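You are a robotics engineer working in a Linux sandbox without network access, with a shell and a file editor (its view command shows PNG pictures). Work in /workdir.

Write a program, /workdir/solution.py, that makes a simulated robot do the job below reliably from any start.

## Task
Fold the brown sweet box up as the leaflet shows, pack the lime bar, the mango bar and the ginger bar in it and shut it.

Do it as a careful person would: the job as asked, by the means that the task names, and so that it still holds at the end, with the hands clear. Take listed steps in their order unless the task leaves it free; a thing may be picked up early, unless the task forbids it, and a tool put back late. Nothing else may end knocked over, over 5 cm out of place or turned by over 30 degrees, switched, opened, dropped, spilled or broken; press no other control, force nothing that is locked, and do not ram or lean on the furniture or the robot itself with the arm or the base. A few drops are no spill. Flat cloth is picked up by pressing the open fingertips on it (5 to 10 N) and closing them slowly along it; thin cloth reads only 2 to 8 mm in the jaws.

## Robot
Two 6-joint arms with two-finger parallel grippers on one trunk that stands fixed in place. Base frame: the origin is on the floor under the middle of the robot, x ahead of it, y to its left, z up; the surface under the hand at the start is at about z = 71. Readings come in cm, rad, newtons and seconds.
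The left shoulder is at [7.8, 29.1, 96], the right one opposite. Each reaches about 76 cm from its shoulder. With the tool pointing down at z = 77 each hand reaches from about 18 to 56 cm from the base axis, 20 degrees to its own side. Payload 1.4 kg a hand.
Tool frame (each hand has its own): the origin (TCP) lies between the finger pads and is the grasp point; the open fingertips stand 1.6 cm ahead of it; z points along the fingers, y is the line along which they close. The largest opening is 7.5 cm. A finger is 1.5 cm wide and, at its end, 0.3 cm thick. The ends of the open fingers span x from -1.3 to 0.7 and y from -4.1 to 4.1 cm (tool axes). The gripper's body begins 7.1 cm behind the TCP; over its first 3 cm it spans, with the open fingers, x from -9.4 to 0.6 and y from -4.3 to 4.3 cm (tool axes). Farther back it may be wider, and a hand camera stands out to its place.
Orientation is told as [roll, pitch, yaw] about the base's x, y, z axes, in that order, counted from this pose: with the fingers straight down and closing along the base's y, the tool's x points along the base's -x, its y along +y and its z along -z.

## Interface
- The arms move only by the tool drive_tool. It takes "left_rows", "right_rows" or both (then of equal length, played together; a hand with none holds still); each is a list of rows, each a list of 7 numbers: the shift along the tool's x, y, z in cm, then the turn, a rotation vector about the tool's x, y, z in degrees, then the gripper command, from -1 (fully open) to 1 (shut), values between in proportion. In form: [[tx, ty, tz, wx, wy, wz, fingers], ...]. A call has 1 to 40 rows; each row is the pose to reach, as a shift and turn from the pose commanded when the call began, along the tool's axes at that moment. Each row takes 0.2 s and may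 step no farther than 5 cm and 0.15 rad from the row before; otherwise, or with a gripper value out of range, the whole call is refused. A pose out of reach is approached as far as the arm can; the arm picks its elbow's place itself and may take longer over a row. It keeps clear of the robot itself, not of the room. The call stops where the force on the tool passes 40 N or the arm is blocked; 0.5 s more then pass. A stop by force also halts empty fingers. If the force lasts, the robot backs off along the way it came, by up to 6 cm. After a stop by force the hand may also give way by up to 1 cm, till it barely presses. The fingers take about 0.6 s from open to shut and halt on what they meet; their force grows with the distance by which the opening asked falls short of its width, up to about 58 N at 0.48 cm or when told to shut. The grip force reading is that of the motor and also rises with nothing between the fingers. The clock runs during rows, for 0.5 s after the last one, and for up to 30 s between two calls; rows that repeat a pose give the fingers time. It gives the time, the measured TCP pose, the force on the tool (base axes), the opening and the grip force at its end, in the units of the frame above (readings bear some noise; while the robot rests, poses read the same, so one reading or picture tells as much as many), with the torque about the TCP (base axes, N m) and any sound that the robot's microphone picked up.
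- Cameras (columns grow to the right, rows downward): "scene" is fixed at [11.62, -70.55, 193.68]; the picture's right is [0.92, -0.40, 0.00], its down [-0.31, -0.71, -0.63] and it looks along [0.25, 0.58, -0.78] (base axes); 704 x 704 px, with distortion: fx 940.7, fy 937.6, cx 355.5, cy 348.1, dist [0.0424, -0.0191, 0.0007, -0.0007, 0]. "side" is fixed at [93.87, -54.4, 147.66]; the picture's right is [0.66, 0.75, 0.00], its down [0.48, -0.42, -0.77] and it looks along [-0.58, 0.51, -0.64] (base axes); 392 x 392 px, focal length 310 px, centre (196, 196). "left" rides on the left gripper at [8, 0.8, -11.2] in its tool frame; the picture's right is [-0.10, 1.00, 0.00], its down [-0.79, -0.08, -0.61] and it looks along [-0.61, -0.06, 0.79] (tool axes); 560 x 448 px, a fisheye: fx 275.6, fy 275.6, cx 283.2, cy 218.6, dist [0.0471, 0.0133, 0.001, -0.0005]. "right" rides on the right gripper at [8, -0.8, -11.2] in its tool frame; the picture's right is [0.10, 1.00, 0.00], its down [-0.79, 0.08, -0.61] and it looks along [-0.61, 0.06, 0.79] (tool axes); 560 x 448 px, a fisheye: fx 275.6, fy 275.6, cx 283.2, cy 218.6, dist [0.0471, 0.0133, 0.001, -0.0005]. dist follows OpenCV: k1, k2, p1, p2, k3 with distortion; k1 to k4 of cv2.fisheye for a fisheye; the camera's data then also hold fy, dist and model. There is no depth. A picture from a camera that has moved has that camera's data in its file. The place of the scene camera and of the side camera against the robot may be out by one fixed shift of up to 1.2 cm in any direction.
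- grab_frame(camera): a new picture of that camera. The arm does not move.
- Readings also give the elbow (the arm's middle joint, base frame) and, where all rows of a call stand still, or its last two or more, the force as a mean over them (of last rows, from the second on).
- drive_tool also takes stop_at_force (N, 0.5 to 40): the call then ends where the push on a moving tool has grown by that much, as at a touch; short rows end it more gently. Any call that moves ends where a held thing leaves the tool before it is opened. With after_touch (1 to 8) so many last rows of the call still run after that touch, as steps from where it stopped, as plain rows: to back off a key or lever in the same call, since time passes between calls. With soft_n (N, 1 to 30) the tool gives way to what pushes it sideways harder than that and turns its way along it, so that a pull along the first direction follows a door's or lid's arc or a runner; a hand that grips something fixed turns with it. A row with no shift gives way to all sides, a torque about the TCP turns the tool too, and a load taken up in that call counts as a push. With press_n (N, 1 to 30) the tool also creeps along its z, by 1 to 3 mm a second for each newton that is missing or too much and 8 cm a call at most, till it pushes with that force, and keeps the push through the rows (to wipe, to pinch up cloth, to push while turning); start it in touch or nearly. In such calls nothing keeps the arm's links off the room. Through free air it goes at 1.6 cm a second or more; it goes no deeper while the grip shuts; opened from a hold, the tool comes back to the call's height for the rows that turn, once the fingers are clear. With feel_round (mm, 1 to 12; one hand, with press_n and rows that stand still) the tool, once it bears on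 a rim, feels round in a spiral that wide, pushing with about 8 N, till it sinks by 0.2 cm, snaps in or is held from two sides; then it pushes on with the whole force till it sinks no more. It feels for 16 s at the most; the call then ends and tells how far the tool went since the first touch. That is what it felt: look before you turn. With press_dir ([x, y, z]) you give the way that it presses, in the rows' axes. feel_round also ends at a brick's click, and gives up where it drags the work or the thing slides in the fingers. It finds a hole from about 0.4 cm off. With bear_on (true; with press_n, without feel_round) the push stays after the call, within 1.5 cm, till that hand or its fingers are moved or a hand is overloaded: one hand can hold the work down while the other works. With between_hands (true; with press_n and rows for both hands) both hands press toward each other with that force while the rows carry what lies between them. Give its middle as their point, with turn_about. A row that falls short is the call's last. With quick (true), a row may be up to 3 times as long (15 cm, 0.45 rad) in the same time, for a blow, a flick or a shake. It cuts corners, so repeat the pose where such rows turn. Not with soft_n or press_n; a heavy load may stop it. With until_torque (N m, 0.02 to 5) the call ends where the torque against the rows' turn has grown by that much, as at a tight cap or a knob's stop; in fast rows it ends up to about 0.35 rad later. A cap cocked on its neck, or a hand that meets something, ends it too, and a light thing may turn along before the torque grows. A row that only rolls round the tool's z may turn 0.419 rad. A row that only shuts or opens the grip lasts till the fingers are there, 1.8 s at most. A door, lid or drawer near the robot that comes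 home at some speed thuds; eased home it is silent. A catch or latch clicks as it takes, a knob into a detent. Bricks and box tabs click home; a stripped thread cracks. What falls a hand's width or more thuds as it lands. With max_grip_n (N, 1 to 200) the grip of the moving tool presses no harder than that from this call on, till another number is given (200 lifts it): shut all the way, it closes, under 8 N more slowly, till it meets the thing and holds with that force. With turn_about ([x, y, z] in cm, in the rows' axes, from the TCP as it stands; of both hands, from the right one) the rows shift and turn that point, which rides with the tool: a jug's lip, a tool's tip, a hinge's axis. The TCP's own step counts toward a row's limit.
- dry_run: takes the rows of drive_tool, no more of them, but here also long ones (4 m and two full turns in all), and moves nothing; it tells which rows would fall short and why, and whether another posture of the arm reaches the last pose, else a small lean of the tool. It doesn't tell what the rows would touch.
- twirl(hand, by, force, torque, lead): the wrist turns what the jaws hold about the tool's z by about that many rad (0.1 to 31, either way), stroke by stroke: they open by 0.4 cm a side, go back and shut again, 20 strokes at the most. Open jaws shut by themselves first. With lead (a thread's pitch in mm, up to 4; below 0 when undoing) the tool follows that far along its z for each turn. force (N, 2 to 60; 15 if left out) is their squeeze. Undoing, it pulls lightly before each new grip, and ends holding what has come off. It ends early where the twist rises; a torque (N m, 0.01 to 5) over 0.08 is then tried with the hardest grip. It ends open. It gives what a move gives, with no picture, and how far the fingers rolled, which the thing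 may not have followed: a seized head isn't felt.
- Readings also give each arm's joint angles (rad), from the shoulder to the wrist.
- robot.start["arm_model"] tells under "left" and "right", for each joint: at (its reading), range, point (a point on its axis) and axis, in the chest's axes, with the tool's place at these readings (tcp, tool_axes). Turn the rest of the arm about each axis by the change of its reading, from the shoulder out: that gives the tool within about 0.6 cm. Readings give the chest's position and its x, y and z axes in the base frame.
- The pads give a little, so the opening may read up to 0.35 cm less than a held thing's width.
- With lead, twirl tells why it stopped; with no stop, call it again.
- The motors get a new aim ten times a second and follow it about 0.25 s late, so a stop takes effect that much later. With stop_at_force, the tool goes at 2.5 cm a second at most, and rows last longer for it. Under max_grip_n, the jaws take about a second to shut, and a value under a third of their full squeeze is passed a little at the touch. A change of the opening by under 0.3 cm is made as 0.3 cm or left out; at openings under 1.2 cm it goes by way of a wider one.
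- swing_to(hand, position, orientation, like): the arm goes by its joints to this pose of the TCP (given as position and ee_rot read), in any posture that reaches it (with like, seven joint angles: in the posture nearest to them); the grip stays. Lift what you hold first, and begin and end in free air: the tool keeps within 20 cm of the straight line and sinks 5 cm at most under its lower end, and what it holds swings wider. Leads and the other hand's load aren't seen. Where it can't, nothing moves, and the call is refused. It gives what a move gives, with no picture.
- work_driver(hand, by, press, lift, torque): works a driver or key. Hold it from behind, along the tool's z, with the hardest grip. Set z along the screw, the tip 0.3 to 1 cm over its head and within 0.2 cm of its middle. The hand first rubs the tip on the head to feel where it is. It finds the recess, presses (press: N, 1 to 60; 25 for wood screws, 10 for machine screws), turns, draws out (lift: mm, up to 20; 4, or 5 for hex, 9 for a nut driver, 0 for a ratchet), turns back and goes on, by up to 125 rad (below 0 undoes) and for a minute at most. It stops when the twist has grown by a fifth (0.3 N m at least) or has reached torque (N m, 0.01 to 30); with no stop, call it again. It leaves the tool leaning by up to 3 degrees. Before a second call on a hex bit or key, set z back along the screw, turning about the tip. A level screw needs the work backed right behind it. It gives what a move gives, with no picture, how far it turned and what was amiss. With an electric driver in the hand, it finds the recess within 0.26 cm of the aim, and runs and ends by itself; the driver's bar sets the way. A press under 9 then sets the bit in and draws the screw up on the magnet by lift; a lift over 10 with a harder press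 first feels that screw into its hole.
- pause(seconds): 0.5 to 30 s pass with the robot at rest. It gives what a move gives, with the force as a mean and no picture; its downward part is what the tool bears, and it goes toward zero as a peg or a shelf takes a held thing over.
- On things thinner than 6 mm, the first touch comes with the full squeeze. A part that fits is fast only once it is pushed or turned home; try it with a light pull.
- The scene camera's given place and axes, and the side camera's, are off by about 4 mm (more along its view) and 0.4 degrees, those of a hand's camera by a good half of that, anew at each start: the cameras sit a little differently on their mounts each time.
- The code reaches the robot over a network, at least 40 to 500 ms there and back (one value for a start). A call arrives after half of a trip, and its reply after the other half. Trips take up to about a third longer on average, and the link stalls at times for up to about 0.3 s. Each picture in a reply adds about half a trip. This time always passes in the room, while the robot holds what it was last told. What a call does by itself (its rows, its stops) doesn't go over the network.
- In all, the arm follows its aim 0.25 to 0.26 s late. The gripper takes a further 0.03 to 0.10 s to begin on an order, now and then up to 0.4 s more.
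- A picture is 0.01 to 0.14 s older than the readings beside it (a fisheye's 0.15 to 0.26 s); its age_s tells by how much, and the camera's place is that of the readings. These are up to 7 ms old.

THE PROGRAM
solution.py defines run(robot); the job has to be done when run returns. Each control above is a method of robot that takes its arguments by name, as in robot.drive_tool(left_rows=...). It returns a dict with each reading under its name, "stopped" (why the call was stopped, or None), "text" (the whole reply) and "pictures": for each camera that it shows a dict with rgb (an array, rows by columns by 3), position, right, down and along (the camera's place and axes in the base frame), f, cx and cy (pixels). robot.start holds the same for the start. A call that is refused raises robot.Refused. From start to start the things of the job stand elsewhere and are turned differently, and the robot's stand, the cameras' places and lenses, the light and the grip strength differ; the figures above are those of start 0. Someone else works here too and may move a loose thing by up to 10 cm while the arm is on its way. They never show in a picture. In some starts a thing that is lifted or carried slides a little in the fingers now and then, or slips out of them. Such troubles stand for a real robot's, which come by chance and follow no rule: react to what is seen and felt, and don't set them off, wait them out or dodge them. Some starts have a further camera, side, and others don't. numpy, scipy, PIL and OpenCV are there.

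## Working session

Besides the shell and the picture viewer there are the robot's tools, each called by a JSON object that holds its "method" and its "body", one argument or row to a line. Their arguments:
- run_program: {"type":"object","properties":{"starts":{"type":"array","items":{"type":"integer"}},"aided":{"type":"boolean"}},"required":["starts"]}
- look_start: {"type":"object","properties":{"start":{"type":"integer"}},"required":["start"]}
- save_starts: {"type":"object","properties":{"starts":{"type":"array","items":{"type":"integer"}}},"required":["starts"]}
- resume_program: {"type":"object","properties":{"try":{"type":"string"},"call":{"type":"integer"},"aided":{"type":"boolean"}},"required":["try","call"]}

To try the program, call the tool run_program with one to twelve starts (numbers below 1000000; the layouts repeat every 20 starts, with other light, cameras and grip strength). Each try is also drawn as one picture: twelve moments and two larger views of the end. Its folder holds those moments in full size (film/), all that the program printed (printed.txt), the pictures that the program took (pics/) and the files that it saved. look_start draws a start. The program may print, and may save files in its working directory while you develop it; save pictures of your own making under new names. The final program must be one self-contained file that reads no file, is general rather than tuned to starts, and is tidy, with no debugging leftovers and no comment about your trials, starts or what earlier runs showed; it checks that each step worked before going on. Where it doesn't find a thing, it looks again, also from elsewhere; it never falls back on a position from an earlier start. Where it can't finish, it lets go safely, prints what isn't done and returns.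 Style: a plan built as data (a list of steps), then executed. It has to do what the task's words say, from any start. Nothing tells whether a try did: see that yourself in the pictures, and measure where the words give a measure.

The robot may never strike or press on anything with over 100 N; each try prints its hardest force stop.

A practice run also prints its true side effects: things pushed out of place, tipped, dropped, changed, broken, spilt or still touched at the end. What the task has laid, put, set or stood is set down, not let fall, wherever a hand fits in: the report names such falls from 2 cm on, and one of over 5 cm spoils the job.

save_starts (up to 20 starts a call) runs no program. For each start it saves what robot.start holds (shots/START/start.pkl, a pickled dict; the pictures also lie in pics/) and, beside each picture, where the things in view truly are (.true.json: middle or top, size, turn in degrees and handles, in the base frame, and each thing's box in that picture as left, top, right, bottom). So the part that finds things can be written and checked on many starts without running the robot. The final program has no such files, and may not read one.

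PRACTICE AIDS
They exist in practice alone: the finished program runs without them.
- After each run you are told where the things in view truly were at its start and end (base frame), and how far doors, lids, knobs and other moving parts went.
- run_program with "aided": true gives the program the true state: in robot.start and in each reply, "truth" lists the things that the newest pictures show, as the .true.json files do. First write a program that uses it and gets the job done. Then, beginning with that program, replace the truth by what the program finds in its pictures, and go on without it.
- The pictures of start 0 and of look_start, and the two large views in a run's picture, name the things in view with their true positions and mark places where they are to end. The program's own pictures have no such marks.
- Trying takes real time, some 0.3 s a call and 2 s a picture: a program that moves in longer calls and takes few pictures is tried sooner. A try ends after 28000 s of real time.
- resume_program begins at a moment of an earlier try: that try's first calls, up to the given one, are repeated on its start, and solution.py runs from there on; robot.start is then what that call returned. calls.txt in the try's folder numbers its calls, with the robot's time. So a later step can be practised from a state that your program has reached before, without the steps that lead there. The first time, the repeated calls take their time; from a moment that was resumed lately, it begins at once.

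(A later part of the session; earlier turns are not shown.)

```bash
cd /workdir && cat src/e_world.py src/f_rig.py
```

```text
# ---------------------------------------------------------------- what is known of the box and the arms

class World:
    """A Kalman filter over the box's place (x, y, z, yaw), its creases and the errors of both arms."""

    CREASES = slice(4, 18)
    ERRORS = {'left': slice(18, 37), 'right': slice(37, 56)}

    def __init__(self, arms):
        self.arms = arms
        self.x = np.r_[46, 14, 72.5, 0, np.zeros(14), arms['left'].errors, arms['right'].errors]
        self.P = np.diag(np.r_[10, 10, 1, 0.5, [0.004] * 14, Arm.SPREAD, Arm.SPREAD] ** 2)
        self.placed = False

    @property
    def origin(self):
        return self.x[:3]

    @property
    def yaw(self):
        return np.degrees(self.x[3])

    @property
    def axes(self):
        return turn(EZ, self.yaw)

    def at(self, x, y, z):
        return self.origin + self.axes @ (x, y, z)

    def local(self, point):
        return (point - self.origin) @ self.axes

    def angle(self, panel):
        return np.degrees(self.x[3 + BLANK.index[panel]])

    def doubt(self, panel):
        k = 3 + BLANK.index[panel]
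        return np.degrees(np.sqrt(self.P[k, k]))

    def beyond(self, panel, angle):
        """Whether a crease is known to stand at an angle at least."""
        return self.angle(panel) >= angle and self.doubt(panel) < 6

    def panels(self, changed=()):
        angles = np.r_[0, np.degrees(self.x[self.CREASES])]
        for panel, angle in dict(changed).items():
            angles[BLANK.index[panel]] = angle
        return BLANK.fold(self.axes, self.origin, angles)

    def spot(self, panel, out, along=0.0, changed=()):
        """A point in a panel, counted from the middle of its crease, with the way out there and the inner normal."""
        i = BLANK.index[panel]
        R, t = (part[i] for part in self.panels(changed))
        return R @ (BLANK.pivot[i] + out * BLANK.out[i] + along * BLANK.axis[i]) + t, R @ BLANK.out[i], R[:, 2]

    def rims(self, without=()):
        """Points on the edges of the panels that stand up from the table."""
        R, t = self.panels()
        points = np.einsum('nij,nj->ni', R[BLANK.owner], BLANK.points) + t[BLANK.owner]
        return points[(points[:, 2] > self.origin[2] + 1) & ~np.isin(BLANK.owner, [BLANK.index[name] for name in without])]

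    def top(self):
        """The height of the box's highest corner."""
        return max((outline @ R.T + t)[:, 2].max() for outline, R, t in zip(BLANK.outline, *self.panels()))

    def reset(self, k, value, spread):
        self.x[k] = value
        self.P[k, :] = self.P[:, k] = 0
        self.P[k, k] = spread ** 2

    def expect(self, panel, angle, spread):
        self.reset(3 + BLANK.index[panel], np.radians(angle), np.radians(spread))

    def stir(self, shift=0.3, yaw=1.5, creases=1.5):
        """Allows for what a touch may have done to the box."""
        folded = np.abs(self.x[self.CREASES]) > 0.1
        spread = np.r_[shift, shift, 0.01, np.radians(yaw), np.radians(np.where(folded, creases, 0.1))]
        self.P[:18, :18] += np.diag(spread ** 2)

    def seen_from(self, hand, x):
        """The box's axes, origin and creases in the axes of a hand's camera."""
        R, t = self.arms[hand].camera(x[self.ERRORS[hand]])
        return R.T @ exp_rot(EZ * x[3]), R.T @ (x[:3] - t), np.r_[0, np.degrees(x[self.CREASES])]

    @staticmethod
    def between(a, b):
        return np.r_[(b[1] - a[1]) @ a[0], log_rot(a[0].T @ b[0]), np.radians(b[2] - a[2])[1:]]

    def linear(self, hand, x):
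        """What a camera should see, how that depends on the state, and what no state explains."""
        seen, H = self.seen_from(hand, x), np.zeros((20, len(x)))
        H[6:, self.CREASES] = np.eye(14)
        for k in np.r_[0:4, self.ERRORS[hand]]:
            H[:, k] = self.between(seen, self.seen_from(hand, x + 1e-5 * (np.arange(len(x)) == k))) / 1e-5
        tips = (np.array([0, 0, 14.0]) - seen[1]) @ seen[0]
        lever = np.eye(20)
        lever[:3, 3:6] = cross(tips, np.eye(3)).T
        noise = lever @ np.diag(np.r_[[0.06] * 3, [0.003] * 3, [0.008] * 14] ** 2) @ lever.T
        return seen, H, noise

    def fit(self, hand, view):
        """Finds the box in a view, near where it should be or else far round there."""
        seen, H, noise = self.linear(hand, self.x)
        best = Fit(view, *seen, H @ self.P @ H.T + 4 * noise).solve() if self.placed else None
        if best is not None and best.share > 0.72:
            return best, False
        P = self.P.copy()
        P[:4, :] = P[:, :4] = 0
        P[:4, :4] = np.diag(np.array([0.8, 0.8, 1.0 if not self.placed else 0.15, 0.05]) ** 2)
        spread = H @ P @ H.T + 9 * noise
        guess = Fit(view, *seen, spread)
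        fits = [Fit(view, *guess.state(np.r_[x, np.zeros(14)]), spread).solve() for x in guess.places()]
        found = max(fits, key=lambda fit: fit.merit)
        if best is None:
            return found, True
        apart = np.linalg.norm(self.between(best.state(), found.state())[:6] * (1, 1, 1, 10, 10, 10))
        return (found, True) if found.merit > best.merit + (4 if apart > 1 else 12) else (best, False)

    def view(self, hand, picture):
        R, t = self.arms[hand].camera(self.x[self.ERRORS[hand]])
        return View(picture, [(part - t) @ R for arm in self.arms.values() for part in arm.parts()])

    def update(self, hand, picture):
        """Learns from a picture. Tells whether the box was seen in it."""
        fit, moved = self.fit(hand, self.view(hand, picture))
        if fit.share < (0.62 if moved else 0.5) or fit.seen < (45 if moved else 25):
            return False
        if moved:
            for k, spread in ((0, 10), (1, 10), (3, 0.5)):
                self.reset(k, self.x[k], spread)
        x, prior = self.x.copy(), np.linalg.inv(self.P)
        for _ in range(4 if moved else 2):
            seen, H, noise = self.linear(hand, x)
            information = np.linalg.solve(np.eye(20) + fit.information @ noise, fit.information)
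            P = np.linalg.inv(prior + H.T @ information @ H)
            x = x + P @ (H.T @ information @ self.between(seen, fit.state()) + prior @ (self.x - x))
        self.x, self.P, self.placed = x, (P + P.T) / 2, True
        for name, arm in self.arms.items():
            arm.errors = x[self.ERRORS[name]].copy()
        return True


# ---------------------------------------------------------------- moving and looking

class Rig:
    """Moves the hands in true coordinates and keeps the filter up to date."""

    def __init__(self, robot):
        self.robot = robot
        self.arms = {hand: Arm(robot.start, hand) for hand in HANDS}
        self.world = World(self.arms)
        self.heard, self.holds = '', {}

    def take(self, reply):
        for arm in self.arms.values():
            arm.read(reply)
        return reply

    def wait(self, seconds):
        self.take(self.robot.pause(seconds=seconds))

    def picture(self, hand):
        return self.take(self.robot.grab_frame(camera=hand))['pictures'][hand]

    def here(self, hand):
        arm = self.arms[hand]
        return Way(*arm.aimed()[1:], arm.gap)

    def track(self, arm, ways, speed, spin):
        """The joint commands, openings, expected readings and loads, row by row."""
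        true, tip, R = arm.aimed()
        last, rows = (arm.aim + arm.load / STIFFNESS, arm.gap, arm.aim, arm.load), []
        for way in ways:
            count = int(np.linalg.norm(way.tip - tip) / 3) + 1 if way.straight else 1
            spun, gap, load = log_rot(way.R @ R.T), last[1], last[3]
            for s in np.arange(1, count + 1) / count:
                part = Way(tip + s * (way.tip - tip), exp_rot(s * spun) @ R, 0, way.force)
                part.at = part.tip + way.at - way.tip
                true, aim, wanted, miss = arm.plan(part, true if way.straight else arm.seed(way.tip))
                if miss > 0.5:
                    raise Failed(f'the {arm.name} hand cannot reach {np.round(part.tip)}')
                wanted = load + s * (wanted - load)
                goal = (aim + wanted / STIFFNESS, gap + s * (way.gap - gap), aim, wanted)
                rows += self.between(arm, last, goal, speed, spin)
                last = goal
            tip, R = way.tip, way.R
        aim = arm.aim
        for k, row in enumerate(rows):
            arm.drag, aim = np.clip(arm.drag + (row[2] - aim) / np.radians(0.3), -1, 1), row[2]
            rows[k] = (row[0] + arm.drag * FRICTION - SAG, *row[1:])
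        return rows

    @staticmethod
    def between(arm, a, b, speed, spin):
        poses = [arm.chain(a[0] + s * (b[0] - a[0]))[:2] for s in np.linspace(0, 1, 7)]
        steps = [max(np.linalg.norm(p[0] - o[0]) / speed, np.linalg.norm(log_rot(p[1] @ o[1].T)) / spin)
                 for o, p in zip(poses, poses[1:])]
        count = int(6 * max(steps)) + 1
        return [tuple(u + (v - u) * s for u, v in zip(a, b)) for s in np.arange(1, count + 1) / count]

    def move(self, hand, ways, speed=3.0, spin=0.11, rest=1, **options):
        """Takes a hand along the ways. Tells whether it got through them."""
        arm = self.arms[hand]
        rows = self.track(arm, ways, speed, spin)
        rows += rows[-1:] * rest
        for first in range(0, len(rows), 40):
            tip0, R0 = arm.chain(arm.command)[:2]
            sent = []
            for command, gap, _, _ in rows[first:first + 40]:
                tip, R = arm.chain(command)[:2]
                shift = (tip - TIP * R[:, 2] - tip0 + TIP * R0[:, 2]) @ R0
                grip = np.clip(1 - 2 * gap / OPEN, -1, 1)
                sent.append([float(v) for v in (*shift, *np.degrees(log_rot(R0.T @ R)), grip)])
            reply = self.take(self.robot.drive_tool(**{hand + '_rows': sent}, **options))
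            self.heard += reply['text']
            arm.command, arm.gap, arm.aim, arm.load = rows[first:first + 40][-1]
            if reply['stopped'] or any('out of reach' in key for key in reply):
                self.recover(hand, reply)
                return False
        return True

    def recover(self, hand, reply):
        """A stop takes the push off both hands. Puts it back on one that holds the box down."""
        other = OTHER[hand]
        self.arms[hand].anchor()
        hold = self.holds.pop(other, None)
        if hold is None:
            self.arms[other].adrift = True
            return
        if np.linalg.norm(reply[other + '_wrist_force']) < 0.4 * np.linalg.norm(hold.force):
            self.arms[other].anchor()
            self.move(other, [hold.moved(force=(0, 0, 0)), hold], speed=1.0)
        self.holds[other] = hold

    def travel(self, hand, way):
        """Takes a hand to a pose over the top of the box."""
        arm, here = self.arms[hand], self.here(hand)
        clear = max(self.world.top(), self.world.origin[2] + 2.6) + 1.5
        near = np.linalg.norm((way.tip - here.tip)[:2]) < 2 and np.linalg.norm(log_rot(way.R @ here.R.T)) < 0.2
        if near and not arm.adrift:
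            self.move(hand, [way])
            return
        for height in clear + np.arange(0, 13, 3):
            up, over = (w.moved(EZ * max(0, height - w.tip[2]), force=(0, 0, 0)) for w in (here, way))
            a, b = arm.plan(up, arm.aimed()[0])[0], arm.plan(over, arm.seed(over.tip))[0]
            poses = [arm.chain(a + s * (b - a))[:2] for s in np.linspace(0, 1, 12)]
            if min((HAND_POINTS @ R.T + tip)[:, 2].min() for tip, R in poses) + arm.errors[18] > clear - 1.2:
                break
        over.straight = False
        self.move(hand, [up, over, way], rest=1 + 2 * arm.adrift)
        for _ in range(3):
            if not arm.adrift and np.abs(arm.q - arm.aim).max() < 0.04:
                break
            arm.command, arm.aim, arm.adrift = arm.command + arm.q - arm.aim, arm.q.copy(), False
            self.move(hand, [way])

    def park(self, hand):
        """Takes a hand out of the other's way."""
        arm = self.arms[hand]
        azimuth = 25 * np.sign(arm.points[0, 1])
        tip = np.r_[arm.points[0, :2] + 24 * np.array([cos(azimuth), sin(azimuth)]), 96]
        self.travel(hand, Way(tip, leaning(azimuth, 0, 0), OPEN))

    def choose(self, hand, options, what, coming=None):
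        """The best of several (ways to check, bonus, result) that the arm can reach, clear of the other's ways."""
        arm, now, balls = self.arms[hand], self.here(hand).R, self.arms[OTHER[hand]].room(coming)
        best = (-np.inf, None)
        for ways, bonus, result in sorted(options, key=lambda option: -option[1]):
            bonus -= 0.02 * np.linalg.norm(log_rot(ways[0].R @ now.T))
            if 0.15 + bonus > best[0]:
                room = arm.margin(ways, balls)
                if room > 0.02 and min(room, 0.15) + bonus > best[0]:
                    best = (min(room, 0.15) + bonus, result)
        if best[1] is None:
            raise Failed(f'the {hand} hand cannot reach {what}')
        return best[1]

    def insist(self, hand, way, direction, most):
        """Pushes harder along a direction till the fingertips have got to their place. Gives the way with that push."""
        arm = self.arms[hand]
        for _ in range(3):
            short = (way.tip - arm.pose()[0]) @ direction
            J = direction @ arm.jacobian(arm.q)[:3]
            push = np.clip(way.force @ direction + short / (0.01 * J @ (J / STIFFNESS)), 0, most)
            if short < 0.12 or push < way.force @ direction + 0.2:
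                break
            way = way.moved(force=way.force + (push - way.force @ direction) * direction)
            self.move(hand, [way], speed=0.5)
        return way

    def guide(self, hand, ways, most, more=(0, 0, 0), **options):
        """Takes a hand along the ways, adding the push that keeps the fingertips on them. Gives that push."""
        arm, more = self.arms[hand], np.array(more, float)
        for way in ways:
            for _ in range(4):
                arrived = self.move(hand, [way.moved(force=way.force + more)], **options)
                miss, J = way.tip - arm.pose()[0], arm.jacobian(arm.q)[:3]
                if arrived:
                    before, more = more, more + np.linalg.solve(0.01 * J @ (J / STIFFNESS).T, miss)
                    more /= max(1, np.linalg.norm(more) / most)
                    if np.linalg.norm(miss) < 0.25 or np.linalg.norm(more - before) < 0.2:
                        break
            print('      force', (way.force + more) @ self.world.axes, 'miss', miss @ self.world.axes, end='')  # DEV
            peek(self, hand, 'front wall', 'wall top', 'inner wall', 'left side', 'right side')  # DEV
        return more

    def lift_off(self, hand, height=5.0):
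        """Takes the push off a hand where it has got to, so that it drags nothing along, and draws it back."""
        here = Way(*self.arms[hand].pose(), self.arms[hand].gap)
        self.holds.pop(hand, None)
        self.move(hand, [here.moved(0.3 * EZ)], speed=1.5, rest=0)
        self.move(hand, [here.moved(0.3 * EZ - height * here.R[:, 2])], speed=2.0)

    def look(self, hand):
        for _ in range(4):
            before = self.arms[hand].q
            self.wait(0.5)
            if np.abs(self.arms[hand].q - before).max() < 0.004:
                break
        return self.world.update(hand, self.picture(hand))

    def survey(self, hand):
        """Looks for the box from above, from one place after another."""
        arm = self.arms[hand]
        for x, y, height, roll in ((0, 3, 17, 0), (-4, -6, 20, 35), (-4, 10, 20, -35), (-8, 2, 24, 0)):
            middle = self.world.origin + (x, y, 0)
            azimuth = heading(middle - arm.points[0])
            reach = min(np.linalg.norm((middle - arm.points[0])[:2]) - 6, 44)
            tip = np.r_[arm.points[0, :2] + reach * np.array([cos(azimuth), sin(azimuth)]), middle[2] + height]
            tip[2] = max(tip[2], self.world.top() + 3)
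            self.travel(hand, Way(tip, leaning(azimuth, 0, roll), OPEN))
            if self.look(hand):
                return
        raise Failed('the box is not to be seen')

    def approach(self, hand, plan, done=lambda: False):
        """Goes to the first way of a plan and looks, till the plan stays the same. Gives it, or None if the job is done."""
        ways = plan()
        for _ in range(5):
            first = ways[0][0]
            self.travel(hand, first)
            if not self.look(hand):
                self.survey(hand)
                first = self.here(hand)
            if done():
                return None
            ways = plan()
            if np.linalg.norm(ways[0][0].tip - first.tip) < 2 and np.linalg.norm(log_rot(ways[0][0].R @ first.R.T)) < 0.15:
                return ways
        raise Failed('the box does not stay where it is seen')

    def achieve(self, hand, plan, act, done, what, tries=4):
        """Repeats an action, planned anew from a fresh look each time, till a look shows that it has worked."""
        for _ in range(tries):
            ways = self.approach(hand, plan, done)
            if ways is None:
                return
            act(*ways)
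            if self.look(hand) and done():
                return
        raise Failed(what)
```

```bash
cd /workdir && cat src/h_pliers.py src/j_slide.py src/k_ears.py
```

```text
# ---------------------------------------------------------------- folding a flap with one hand

CREASE_STIFFNESS = 0.066
PAD_STIFFNESS = 57


def springs_to(fold):
    """The angle at which a crease comes to rest after it was held at this one."""
    return max(0.0, 0.63 * fold - 7)


def fold_for(rest):
    return (rest + 7) / 0.63


class Pliers:
    """One fingertip pins the panel that lies on the table while the other finger folds its flap up and over.

    Points are (u, z) across the crease: u runs from the crease out along the flat flap.
    """

    STEEP = 30

    def __init__(self, world, panel, along, flip, wide):
        i = BLANK.index[panel]
        self.length, self.width, span, middle = FLAPS[panel]
        self.panel, self.out, self.start = panel, world.axes @ BLANK.out[i], max(0.0, world.angle(panel))
        self.origin = world.at(*(BLANK.pivot[i] + (middle + along * span) * BLANK.axis[i]))
        self.flip, self.wide, self.low = flip, wide, self.start < self.STEEP
        self.away = max(0, self.out @ unit((self.origin - world.arms['left'].points[0]) * (1, 1, 0)))
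        self.edge = self.face(self.start, 1)[-1, 0]
        back = self.length + 0.5 if wide else 0.35 if self.low else np.interp(self.start, (35, 55), (1.8, 0.8))
        self.pin = np.array([-min(OPEN - 0.6 - self.edge, back), HALF_CARD])
        self.level = np.degrees(np.interp(self.start, (3, 10), (-0.26, -0.15)) / (self.edge - self.pin[0]))

    def vector(self, u, z):
        return u * self.out + z * EZ

    def face(self, angle, side):
        """Points on the flap's outer (1) or inner (-1) face."""
        radius = np.linspace(0, self.length, 60)[:, None]
        return radius * (cos(angle), sin(angle)) + side * HALF_CARD * np.array([sin(angle), -cos(angle)])

    def resists(self, angle):
        """The force with which the edge springs back."""
        return CREASE_STIFFNESS * self.width * np.clip(angle - self.start, 0, 0.37 * angle + 7) / self.length

    def way(self, tilt, gap, press=0.0, inward=0.0, lift=0.0, slide=0.0, squeeze=0.0):
        closing = self.vector(cos(tilt), sin(tilt))
        inward -= self.away * np.clip(tilt / 20, 0, 1) * (inward + 0.15)
        pin = self.origin + self.vector(*(self.pin + (slide, lift + 0.15 * abs(sin(tilt)))))
        R = frame(self.vector(sin(tilt), -cos(tilt)), self.flip * closing)
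        return Way(pin + (0.15 + gap / 2) * closing, R, max(0.0, gap - squeeze), -press * self.vector(inward, 1), pin)

    def follow(self, arm):
        """Takes the pin to be where it has got to. Gives the tool's tilt."""
        tip, R = arm.pose()
        closing = self.flip * R[:, 1]
        shift = tip - (0.15 + arm.opening / 2) * closing - self.origin
        self.pin[0] = shift @ self.out
        self.origin = self.origin + (shift - self.pin[0] * self.out) * (1, 1, 0)
        return np.degrees(np.arcsin(closing[2]))

    def down(self):
        gap = min(self.edge - self.pin[0] + (0.7 if self.low else 0.9), OPEN)
        over = self.length * sin(min(self.start + 10, 90)) + 1.5
        ways = [self.way(self.level, gap, lift=lift) for lift in (over, 0.8, -0.3)]
        return ways + [self.way(self.level, gap, 12), self.way(self.level, gap, 25 if self.start < 40 else 17, 0.1)]

    def roll(self, arm, tilt, gap):
        """The flap's edge sticks to the pad and rises as the tool rolls."""
        return self.way(tilt, arm.opening, np.interp(tilt, (15, 33), (25, 21)), 0.2).moved(gap=gap)

    def pinch(self, arm):
        """The closing pad drives the flap upright; then the pin slides up to it."""
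        gaps = np.linspace(min(self.edge - self.pin[0], arm.opening), 0.8 - self.pin[0], 8)
        ways = [self.way(self.level, gap, 20, 0.3, squeeze=0.6) for gap in gaps]
        return ways + [self.way(self.level, 0.3, 7, slide=-0.35 - self.pin[0], squeeze=1)]

    def twist(self, most_tilt):
        return [self.way(tilt, 0.3, 8, squeeze=1) for tilt in np.linspace(0, most_tilt, 12)]

    def overfold(self, start, goal, most_tilt):
        """Presses an upright flap down toward the pin."""
        ways = []
        for angle in np.linspace(start, goal, int(abs(goal - start) / 3) + 2):
            outer, inner = self.face(angle, 1) - self.pin, self.face(angle, -1) - self.pin
            tilt = max(self.level, min(1.2 * (angle - max(self.start, 60)), heading(outer[34]), most_tilt))
            closing, up = (cos(tilt), sin(tilt)), (-sin(tilt), cos(tilt))
            if ways and (inner @ closing).min() < 0.25:
                break
            gap = (outer[outer @ up > -0.1] @ closing).max(initial=0) - 0.15
            ways.append(self.way(tilt, gap, np.interp(angle, (70, 110), (17, 21)), 0.25))
        return ways

    def release(self, arm):
        tilt = self.follow(arm)
        if self.wide:
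            return [self.way(tilt, arm.opening + 0.6, 18), self.way(tilt / 2, OPEN, 14), self.way(0, OPEN, 10)]
        return [self.way(tilt, min(self.length + 1.6, OPEN), 10)]


def plan_pliers(rig, panel, goal):
    """The pliers for the most effective stroke that the left arm can reach, and their greatest tilt."""
    def best(tilts, wide):
        options = []
        for tilt in tilts:
            for along in (0, -1, 1):
                for flip in (1, -1):
                    pliers = Pliers(rig.world, panel, along, flip, wide)
                    checks = [pliers.way(-2, 7, 23), pliers.way(tilt, 4.2, 21, 0.2) if pliers.low else pliers.way(tilt, 3, 16)]
                    options.append((checks, 0.012 * tilt - 0.025 * abs(along), (pliers, tilt)))
        return rig.choose('left', options, 'the ' + panel)

    if rig.world.angle(panel) < Pliers.STEEP:
        return best((40, 37, 34, 31, 28, 25, 22), False)
    pliers, tilt = best((62, 56, 51, 46, 41, 37, 33, 29, 25, 20), False)
    return best((31, 27, 24, 20), True) if pliers.start > 50 and (tilt < 45 or goal > 148) and 86 + tilt < goal - 3 else (pliers, tilt)


def grip_edge(rig, pliers):
    """Closes on a low flap's edge, which slides the pin into the crease. Tells whether the edge resists."""
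    arm = rig.arms['left']
    pliers.level -= np.clip(pliers.follow(arm) - pliers.level, -1.5, 1.5)
    width, wanted = pliers.edge - 0.2, np.interp(pliers.start, (3, 13), (16, 22))
    for _ in range(4):
        if arm.gap < width + 0.1:
            rig.move('left', [pliers.roll(arm, pliers.level, width + 0.15)], rest=0)
        rig.move('left', [pliers.roll(arm, pliers.level, width - wanted / PAD_STIFFNESS)])
        pliers.follow(arm)
        tell(rig, 'left', pliers.panel, width)  # DEV
        if arm.grip > 0.72 * wanted:
            break
        if pliers.start > 22 and arm.grip < 6 and arm.opening < pliers.edge - 0.5:
            return False
        width = arm.gap + (arm.grip / PAD_STIFFNESS if arm.grip > 1 else -0.05)
    return True


def pry(rig, pliers, goal, most_tilt):
    """Raises a flap that is gripped by its edge while the grip lasts. Tells whether that went smoothly, and how far."""
    arm, risen = rig.arms['left'], 0
    most = min(goal - pliers.start, most_tilt - pliers.level)
    while risen < most and arm.grip * (0.4 + sin(pliers.start)) > pliers.resists(pliers.start + risen + 5):
        steps = np.linspace(risen, min(risen + 6, most), 5)[1:]
        if not rig.move('left', [pliers.roll(arm, pliers.level + step, arm.gap) for step in steps], rest=0):
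            return False, pliers.start + risen
        risen = steps[-1]
    return True, pliers.start + risen


def stroke(rig, pliers, goal, most_tilt):
    """Folds a flap as far toward the goal as one stroke can, holds it and lets it go. Gives about how far that was."""
    arm, down = rig.arms['left'], pliers.down()
    rig.move('left', down[:2], max_grip_n=35)
    going, reached = rig.move('left', down[2:], speed=0.8), pliers.start
    if going and pliers.wide:
        going, reached = rig.move('left', pliers.overfold(pliers.start, goal - 12, most_tilt), spin=0.055), goal
        for angle in (goal - 5, goal):
            tell(rig, 'left', pliers.panel)  # DEV
            pliers.follow(arm)
            going = going and rig.move('left', pliers.overfold(angle, angle, most_tilt)[:1], spin=0.055, rest=3)
    elif going and pliers.low and grip_edge(rig, pliers):
        going, reached = pry(rig, pliers, goal, most_tilt)
    elif going:
        going = rig.move('left', pliers.pinch(arm), speed=1.0, rest=4)
        tell(rig, 'left', pliers.panel)  # DEV
        pliers.follow(arm)
        reached = np.clip(goal, 86, 86 + most_tilt)
        going = going and rig.move('left', pliers.twist(reached - 86), spin=0.07)
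    if going:
        tell(rig, 'left', pliers.panel, reached)  # DEV
        rig.wait(4)
    rig.move('left', pliers.release(arm) if going else [rig.here('left').moved(gap=OPEN)], speed=1.5)
    rig.lift_off('left', pliers.length + 1.5)
    return reached


def fold_flap(rig, panel, rest, most, place):
    """Folds a raised flap, stroke by stroke and by `most` at the most, till it stays at the angle `rest`."""
    world, goal, more, reached = rig.world, min(fold_for(rest + 2), most), 0, 0
    for _ in range(12):
        drag_box(rig, *place)
        if not rig.approach('left', lambda: [plan_pliers(rig, panel, goal + more)[0].down()], lambda: world.beyond(panel, rest - 2)):
            return
        if reached >= goal - 1:
            more += np.clip(goal - fold_for(world.angle(panel)), 0, 8)
        pliers, most_tilt = plan_pliers(rig, panel, goal + more)
        reached = stroke(rig, pliers, goal + more, most_tilt)
        world.stir()
        world.expect(panel, springs_to(reached), 20)
    raise Failed(f'the {panel} does not stay folded')


# ---------------------------------------------------------------- sliding the box

def drag_box(rig, x, y, slack=2.5):
    """Presses the shut fingers on the base and drags the box to a place, unless it is near enough."""
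    world, arm = rig.world, rig.arms['left']
    if world.origin[0] > x - 1.5 and np.linalg.norm((x, y) - world.origin[:2]) < slack:
        return

    def plan():
        point = world.at(np.clip(44 - world.origin[0], -3, 3), 0, HALF_CARD)
        way = Way(point, leaning(heading(point - arm.points[0]), 0, 0), 0)
        return [[way.moved(8 * EZ), way.moved(EZ), way.moved(-0.3 * EZ), way.moved(force=-10 * EZ)]]

    for _ in range(5):
        ways, = rig.approach('left', plan)
        shift = np.r_[(x, y) - world.origin[:2], 0]
        if np.linalg.norm(shift) < 1.3:
            return
        rig.move('left', ways[1:2], max_grip_n=10)
        rig.move('left', ways[2:], speed=0.8)
        before, pull = arm.pose()[0], 2.0
        for _ in range(4):
            rig.move('left', [ways[-1].moved(shift, force=pull * unit(shift) - 10 * EZ)], speed=0.7)
            short = (before + shift - arm.pose()[0]) @ unit(shift)
            if short < 0.4:
                break
            pull += min(1.5 * short, 2)
        world.x[:2] += (arm.pose()[0] - before)[:2]
        rig.lift_off('left')
        world.stir(1.2, 3)
    raise Failed('the blank does not come along')


def slide_box(rig, x, y, yaw):
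    """Takes the box by its near side and slides it to where both hands reach it."""
    world = rig.world

    def plan():
        options = []
        point, out, normal = world.spot('left side', 1.8)
        for flip in (1, -1):
            grasp = Way(point, frame(-out, flip * normal), 0)
            carry = []
            for s in np.linspace(0, 1, 6):
                Q = turn(EZ, s * (yaw - world.yaw))
                middle = world.origin + s * np.array([x - world.origin[0], y - world.origin[1], 0])
                carry.append(Way(middle + Q @ (point - world.origin) + 0.25 * EZ, Q @ grasp.R, 0))
            options.append(([grasp, carry[-1]], 0, [grasp.moved(5 * out, 3.5), grasp.moved(gap=3.5), grasp] + carry))
        return [rig.choose('left', options, 'the near side')]

    for _ in range(4):
        ways, = rig.approach('left', plan)
        if np.hypot(x - world.origin[0], y - world.origin[1]) < 1.2 and abs(yaw - world.yaw) < 4:
            return
        rig.move('left', ways[:2], speed=1.5, max_grip_n=18)
        rig.move('left', ways[2:3], rest=7)
        rig.move('left', ways[3:] + [ways[-1].moved(-0.25 * EZ)], speed=1.0, spin=0.06)
        rig.move('left', [ways[-1].moved(-0.25 * EZ, 3.5)], rest=3)
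        rig.move('left', [ways[-1].moved(-5 * ways[-1].R[:, 2], 3.5)], speed=1.5)
        world.x[[0, 1, 3]] = x, y, np.radians(yaw)
        world.stir(1, 4)
    raise Failed('the box does not come along')


# ---------------------------------------------------------------- pushing with one hand while the other holds

FINGERS = np.array([(x, y, -h) for h in np.arange(0, 8.1, 0.5) for x in (0.6, -0.8 - h) for y in (-0.3 - 0.23 * h, 0.3 + 0.23 * h)])


def hold_down(rig, hand, y, azimuth, tilt, roll, force):
    """Presses the shut fingers on the middle line of the base, tilted toward an azimuth of the box, and leaves them there."""
    world = rig.world

    def plan():
        point, rims, options = world.at(0, y, HALF_CARD), world.rims(), []
        for more_azimuth in (0, -8, 8, -16, 16, -24, 24):
            for more_tilt in (0, -5, -10):
                R = leaning(world.yaw + azimuth + more_azimuth, tilt + more_tilt, roll)
                way = Way(point - min(FINGERS[:4] @ R.T, key=lambda corner: corner[2]), R, 0, at=point)
                ways = [way.moved(7 * EZ), way.moved(EZ), way.moved(-0.3 * EZ), way.moved(force=-force / 2 * EZ),
                        way.moved(force=-force * EZ)]
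                if way.clearance(rims) > 0.6:
                    options.append((ways[::4], -0.002 * abs(more_azimuth) - 0.006 * abs(more_tilt), ways))
        return [rig.choose(hand, options, 'the base')]

    ways, = rig.approach(hand, plan)
    rig.move(hand, ways[:2], max_grip_n=10)
    if not rig.move(hand, ways[2:], speed=0.8):
        raise Failed(f'the {hand} hand cannot hold the box down')
    rig.holds[hand] = ways[-1]
    where(rig, hand, 'hold')  # DEV


def plan_ear(rig, hand, ear, goal):
    """Ways that bring the shut fingers down behind an ear, push it round and let it go."""
    world, start, side = rig.world, rig.world.angle(ear), ear.split()[0] + ' side'
    radius, top = (4.6 if 'front' in ear else 3.9), world.origin[2] + 4.6
    toward = heading(world.spot(ear, 0)[0] - rig.arms[hand].points[0])
    rims = world.rims([ear])

    def pushing(R, angle, force=0.0):
        point, _, normal = world.spot(ear, radius, changed={ear: angle})
        tip = np.r_[point[:2], world.origin[2] + np.interp(angle, (0, 90, goal), (1.8, 3.3, 1.3))]
        fingers = tip + FINGERS @ R.T
        height = top + 6 * sin(max(angle, 0)) * cos(world.angle(side))
        reach = ((fingers[fingers[:, 2] < height] - point) @ normal).max() + HALF_CARD
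        flat = unit(normal * (1, 1, 0))
        return Way(tip - reach * flat / (flat @ normal), R, 0, force * flat, point), reach

    options = []
    for tilt in (0, 12, 22, 32):
        for roll in range(-105, 106, 15):
            R = leaning(toward, tilt, roll)
            ways, reaches = zip(*(pushing(R, angle) for angle in np.linspace(start - 14, goal, 5)))
            if min(way.clearance(rims) for way in ways) > 0.3:
                options.append((ways, -0.03 * reaches[-1] - 0.03 * np.mean(reaches) - 0.002 * tilt, R))
    R = rig.choose(hand, options, 'the ' + ear)
    first = pushing(R, start - 14)[0]
    push = [pushing(R, angle, np.interp(angle, (start, goal), (0.2, 0.6)))[0] for angle in np.arange(goal, start - 10, -10)[::-1]]
    back = [pushing(R, angle)[0] for angle in np.linspace(goal - 10, springs_to(goal) - 22, 6)]
    return [first.moved(6 * EZ), first], push, back + [back[-1].moved(6 * EZ)]


def fold_ear(rig, hand, ear):
    world, side, goals = rig.world, ear.split()[0] + ' side', [148]

    def act(down, push, back):
        rig.move(hand, down, speed=1.5, max_grip_n=10)
        rig.move(hand, push, speed=1.0)
        last = rig.insist(hand, push[-1], unit(push[-1].force), 3)
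        print('     force', last.force)  # DEV
        peek(rig, hand, ear)  # DEV
        rig.wait(4)
        rig.move(hand, back, speed=1.2)
        world.stir()
        world.expect(ear, springs_to(goals[-1]), 20)
        world.expect(side, world.angle(side) - 1, 4)
        goals.append(goals[-1] + 4)

    rig.achieve(hand, lambda: plan_ear(rig, hand, ear, goals[-1]), act, lambda: world.beyond(ear, 79), f'the {ear} does not stay folded')


def let_go(rig, hand):
    rig.lift_off(hand, 9)
    rig.park(hand)
```

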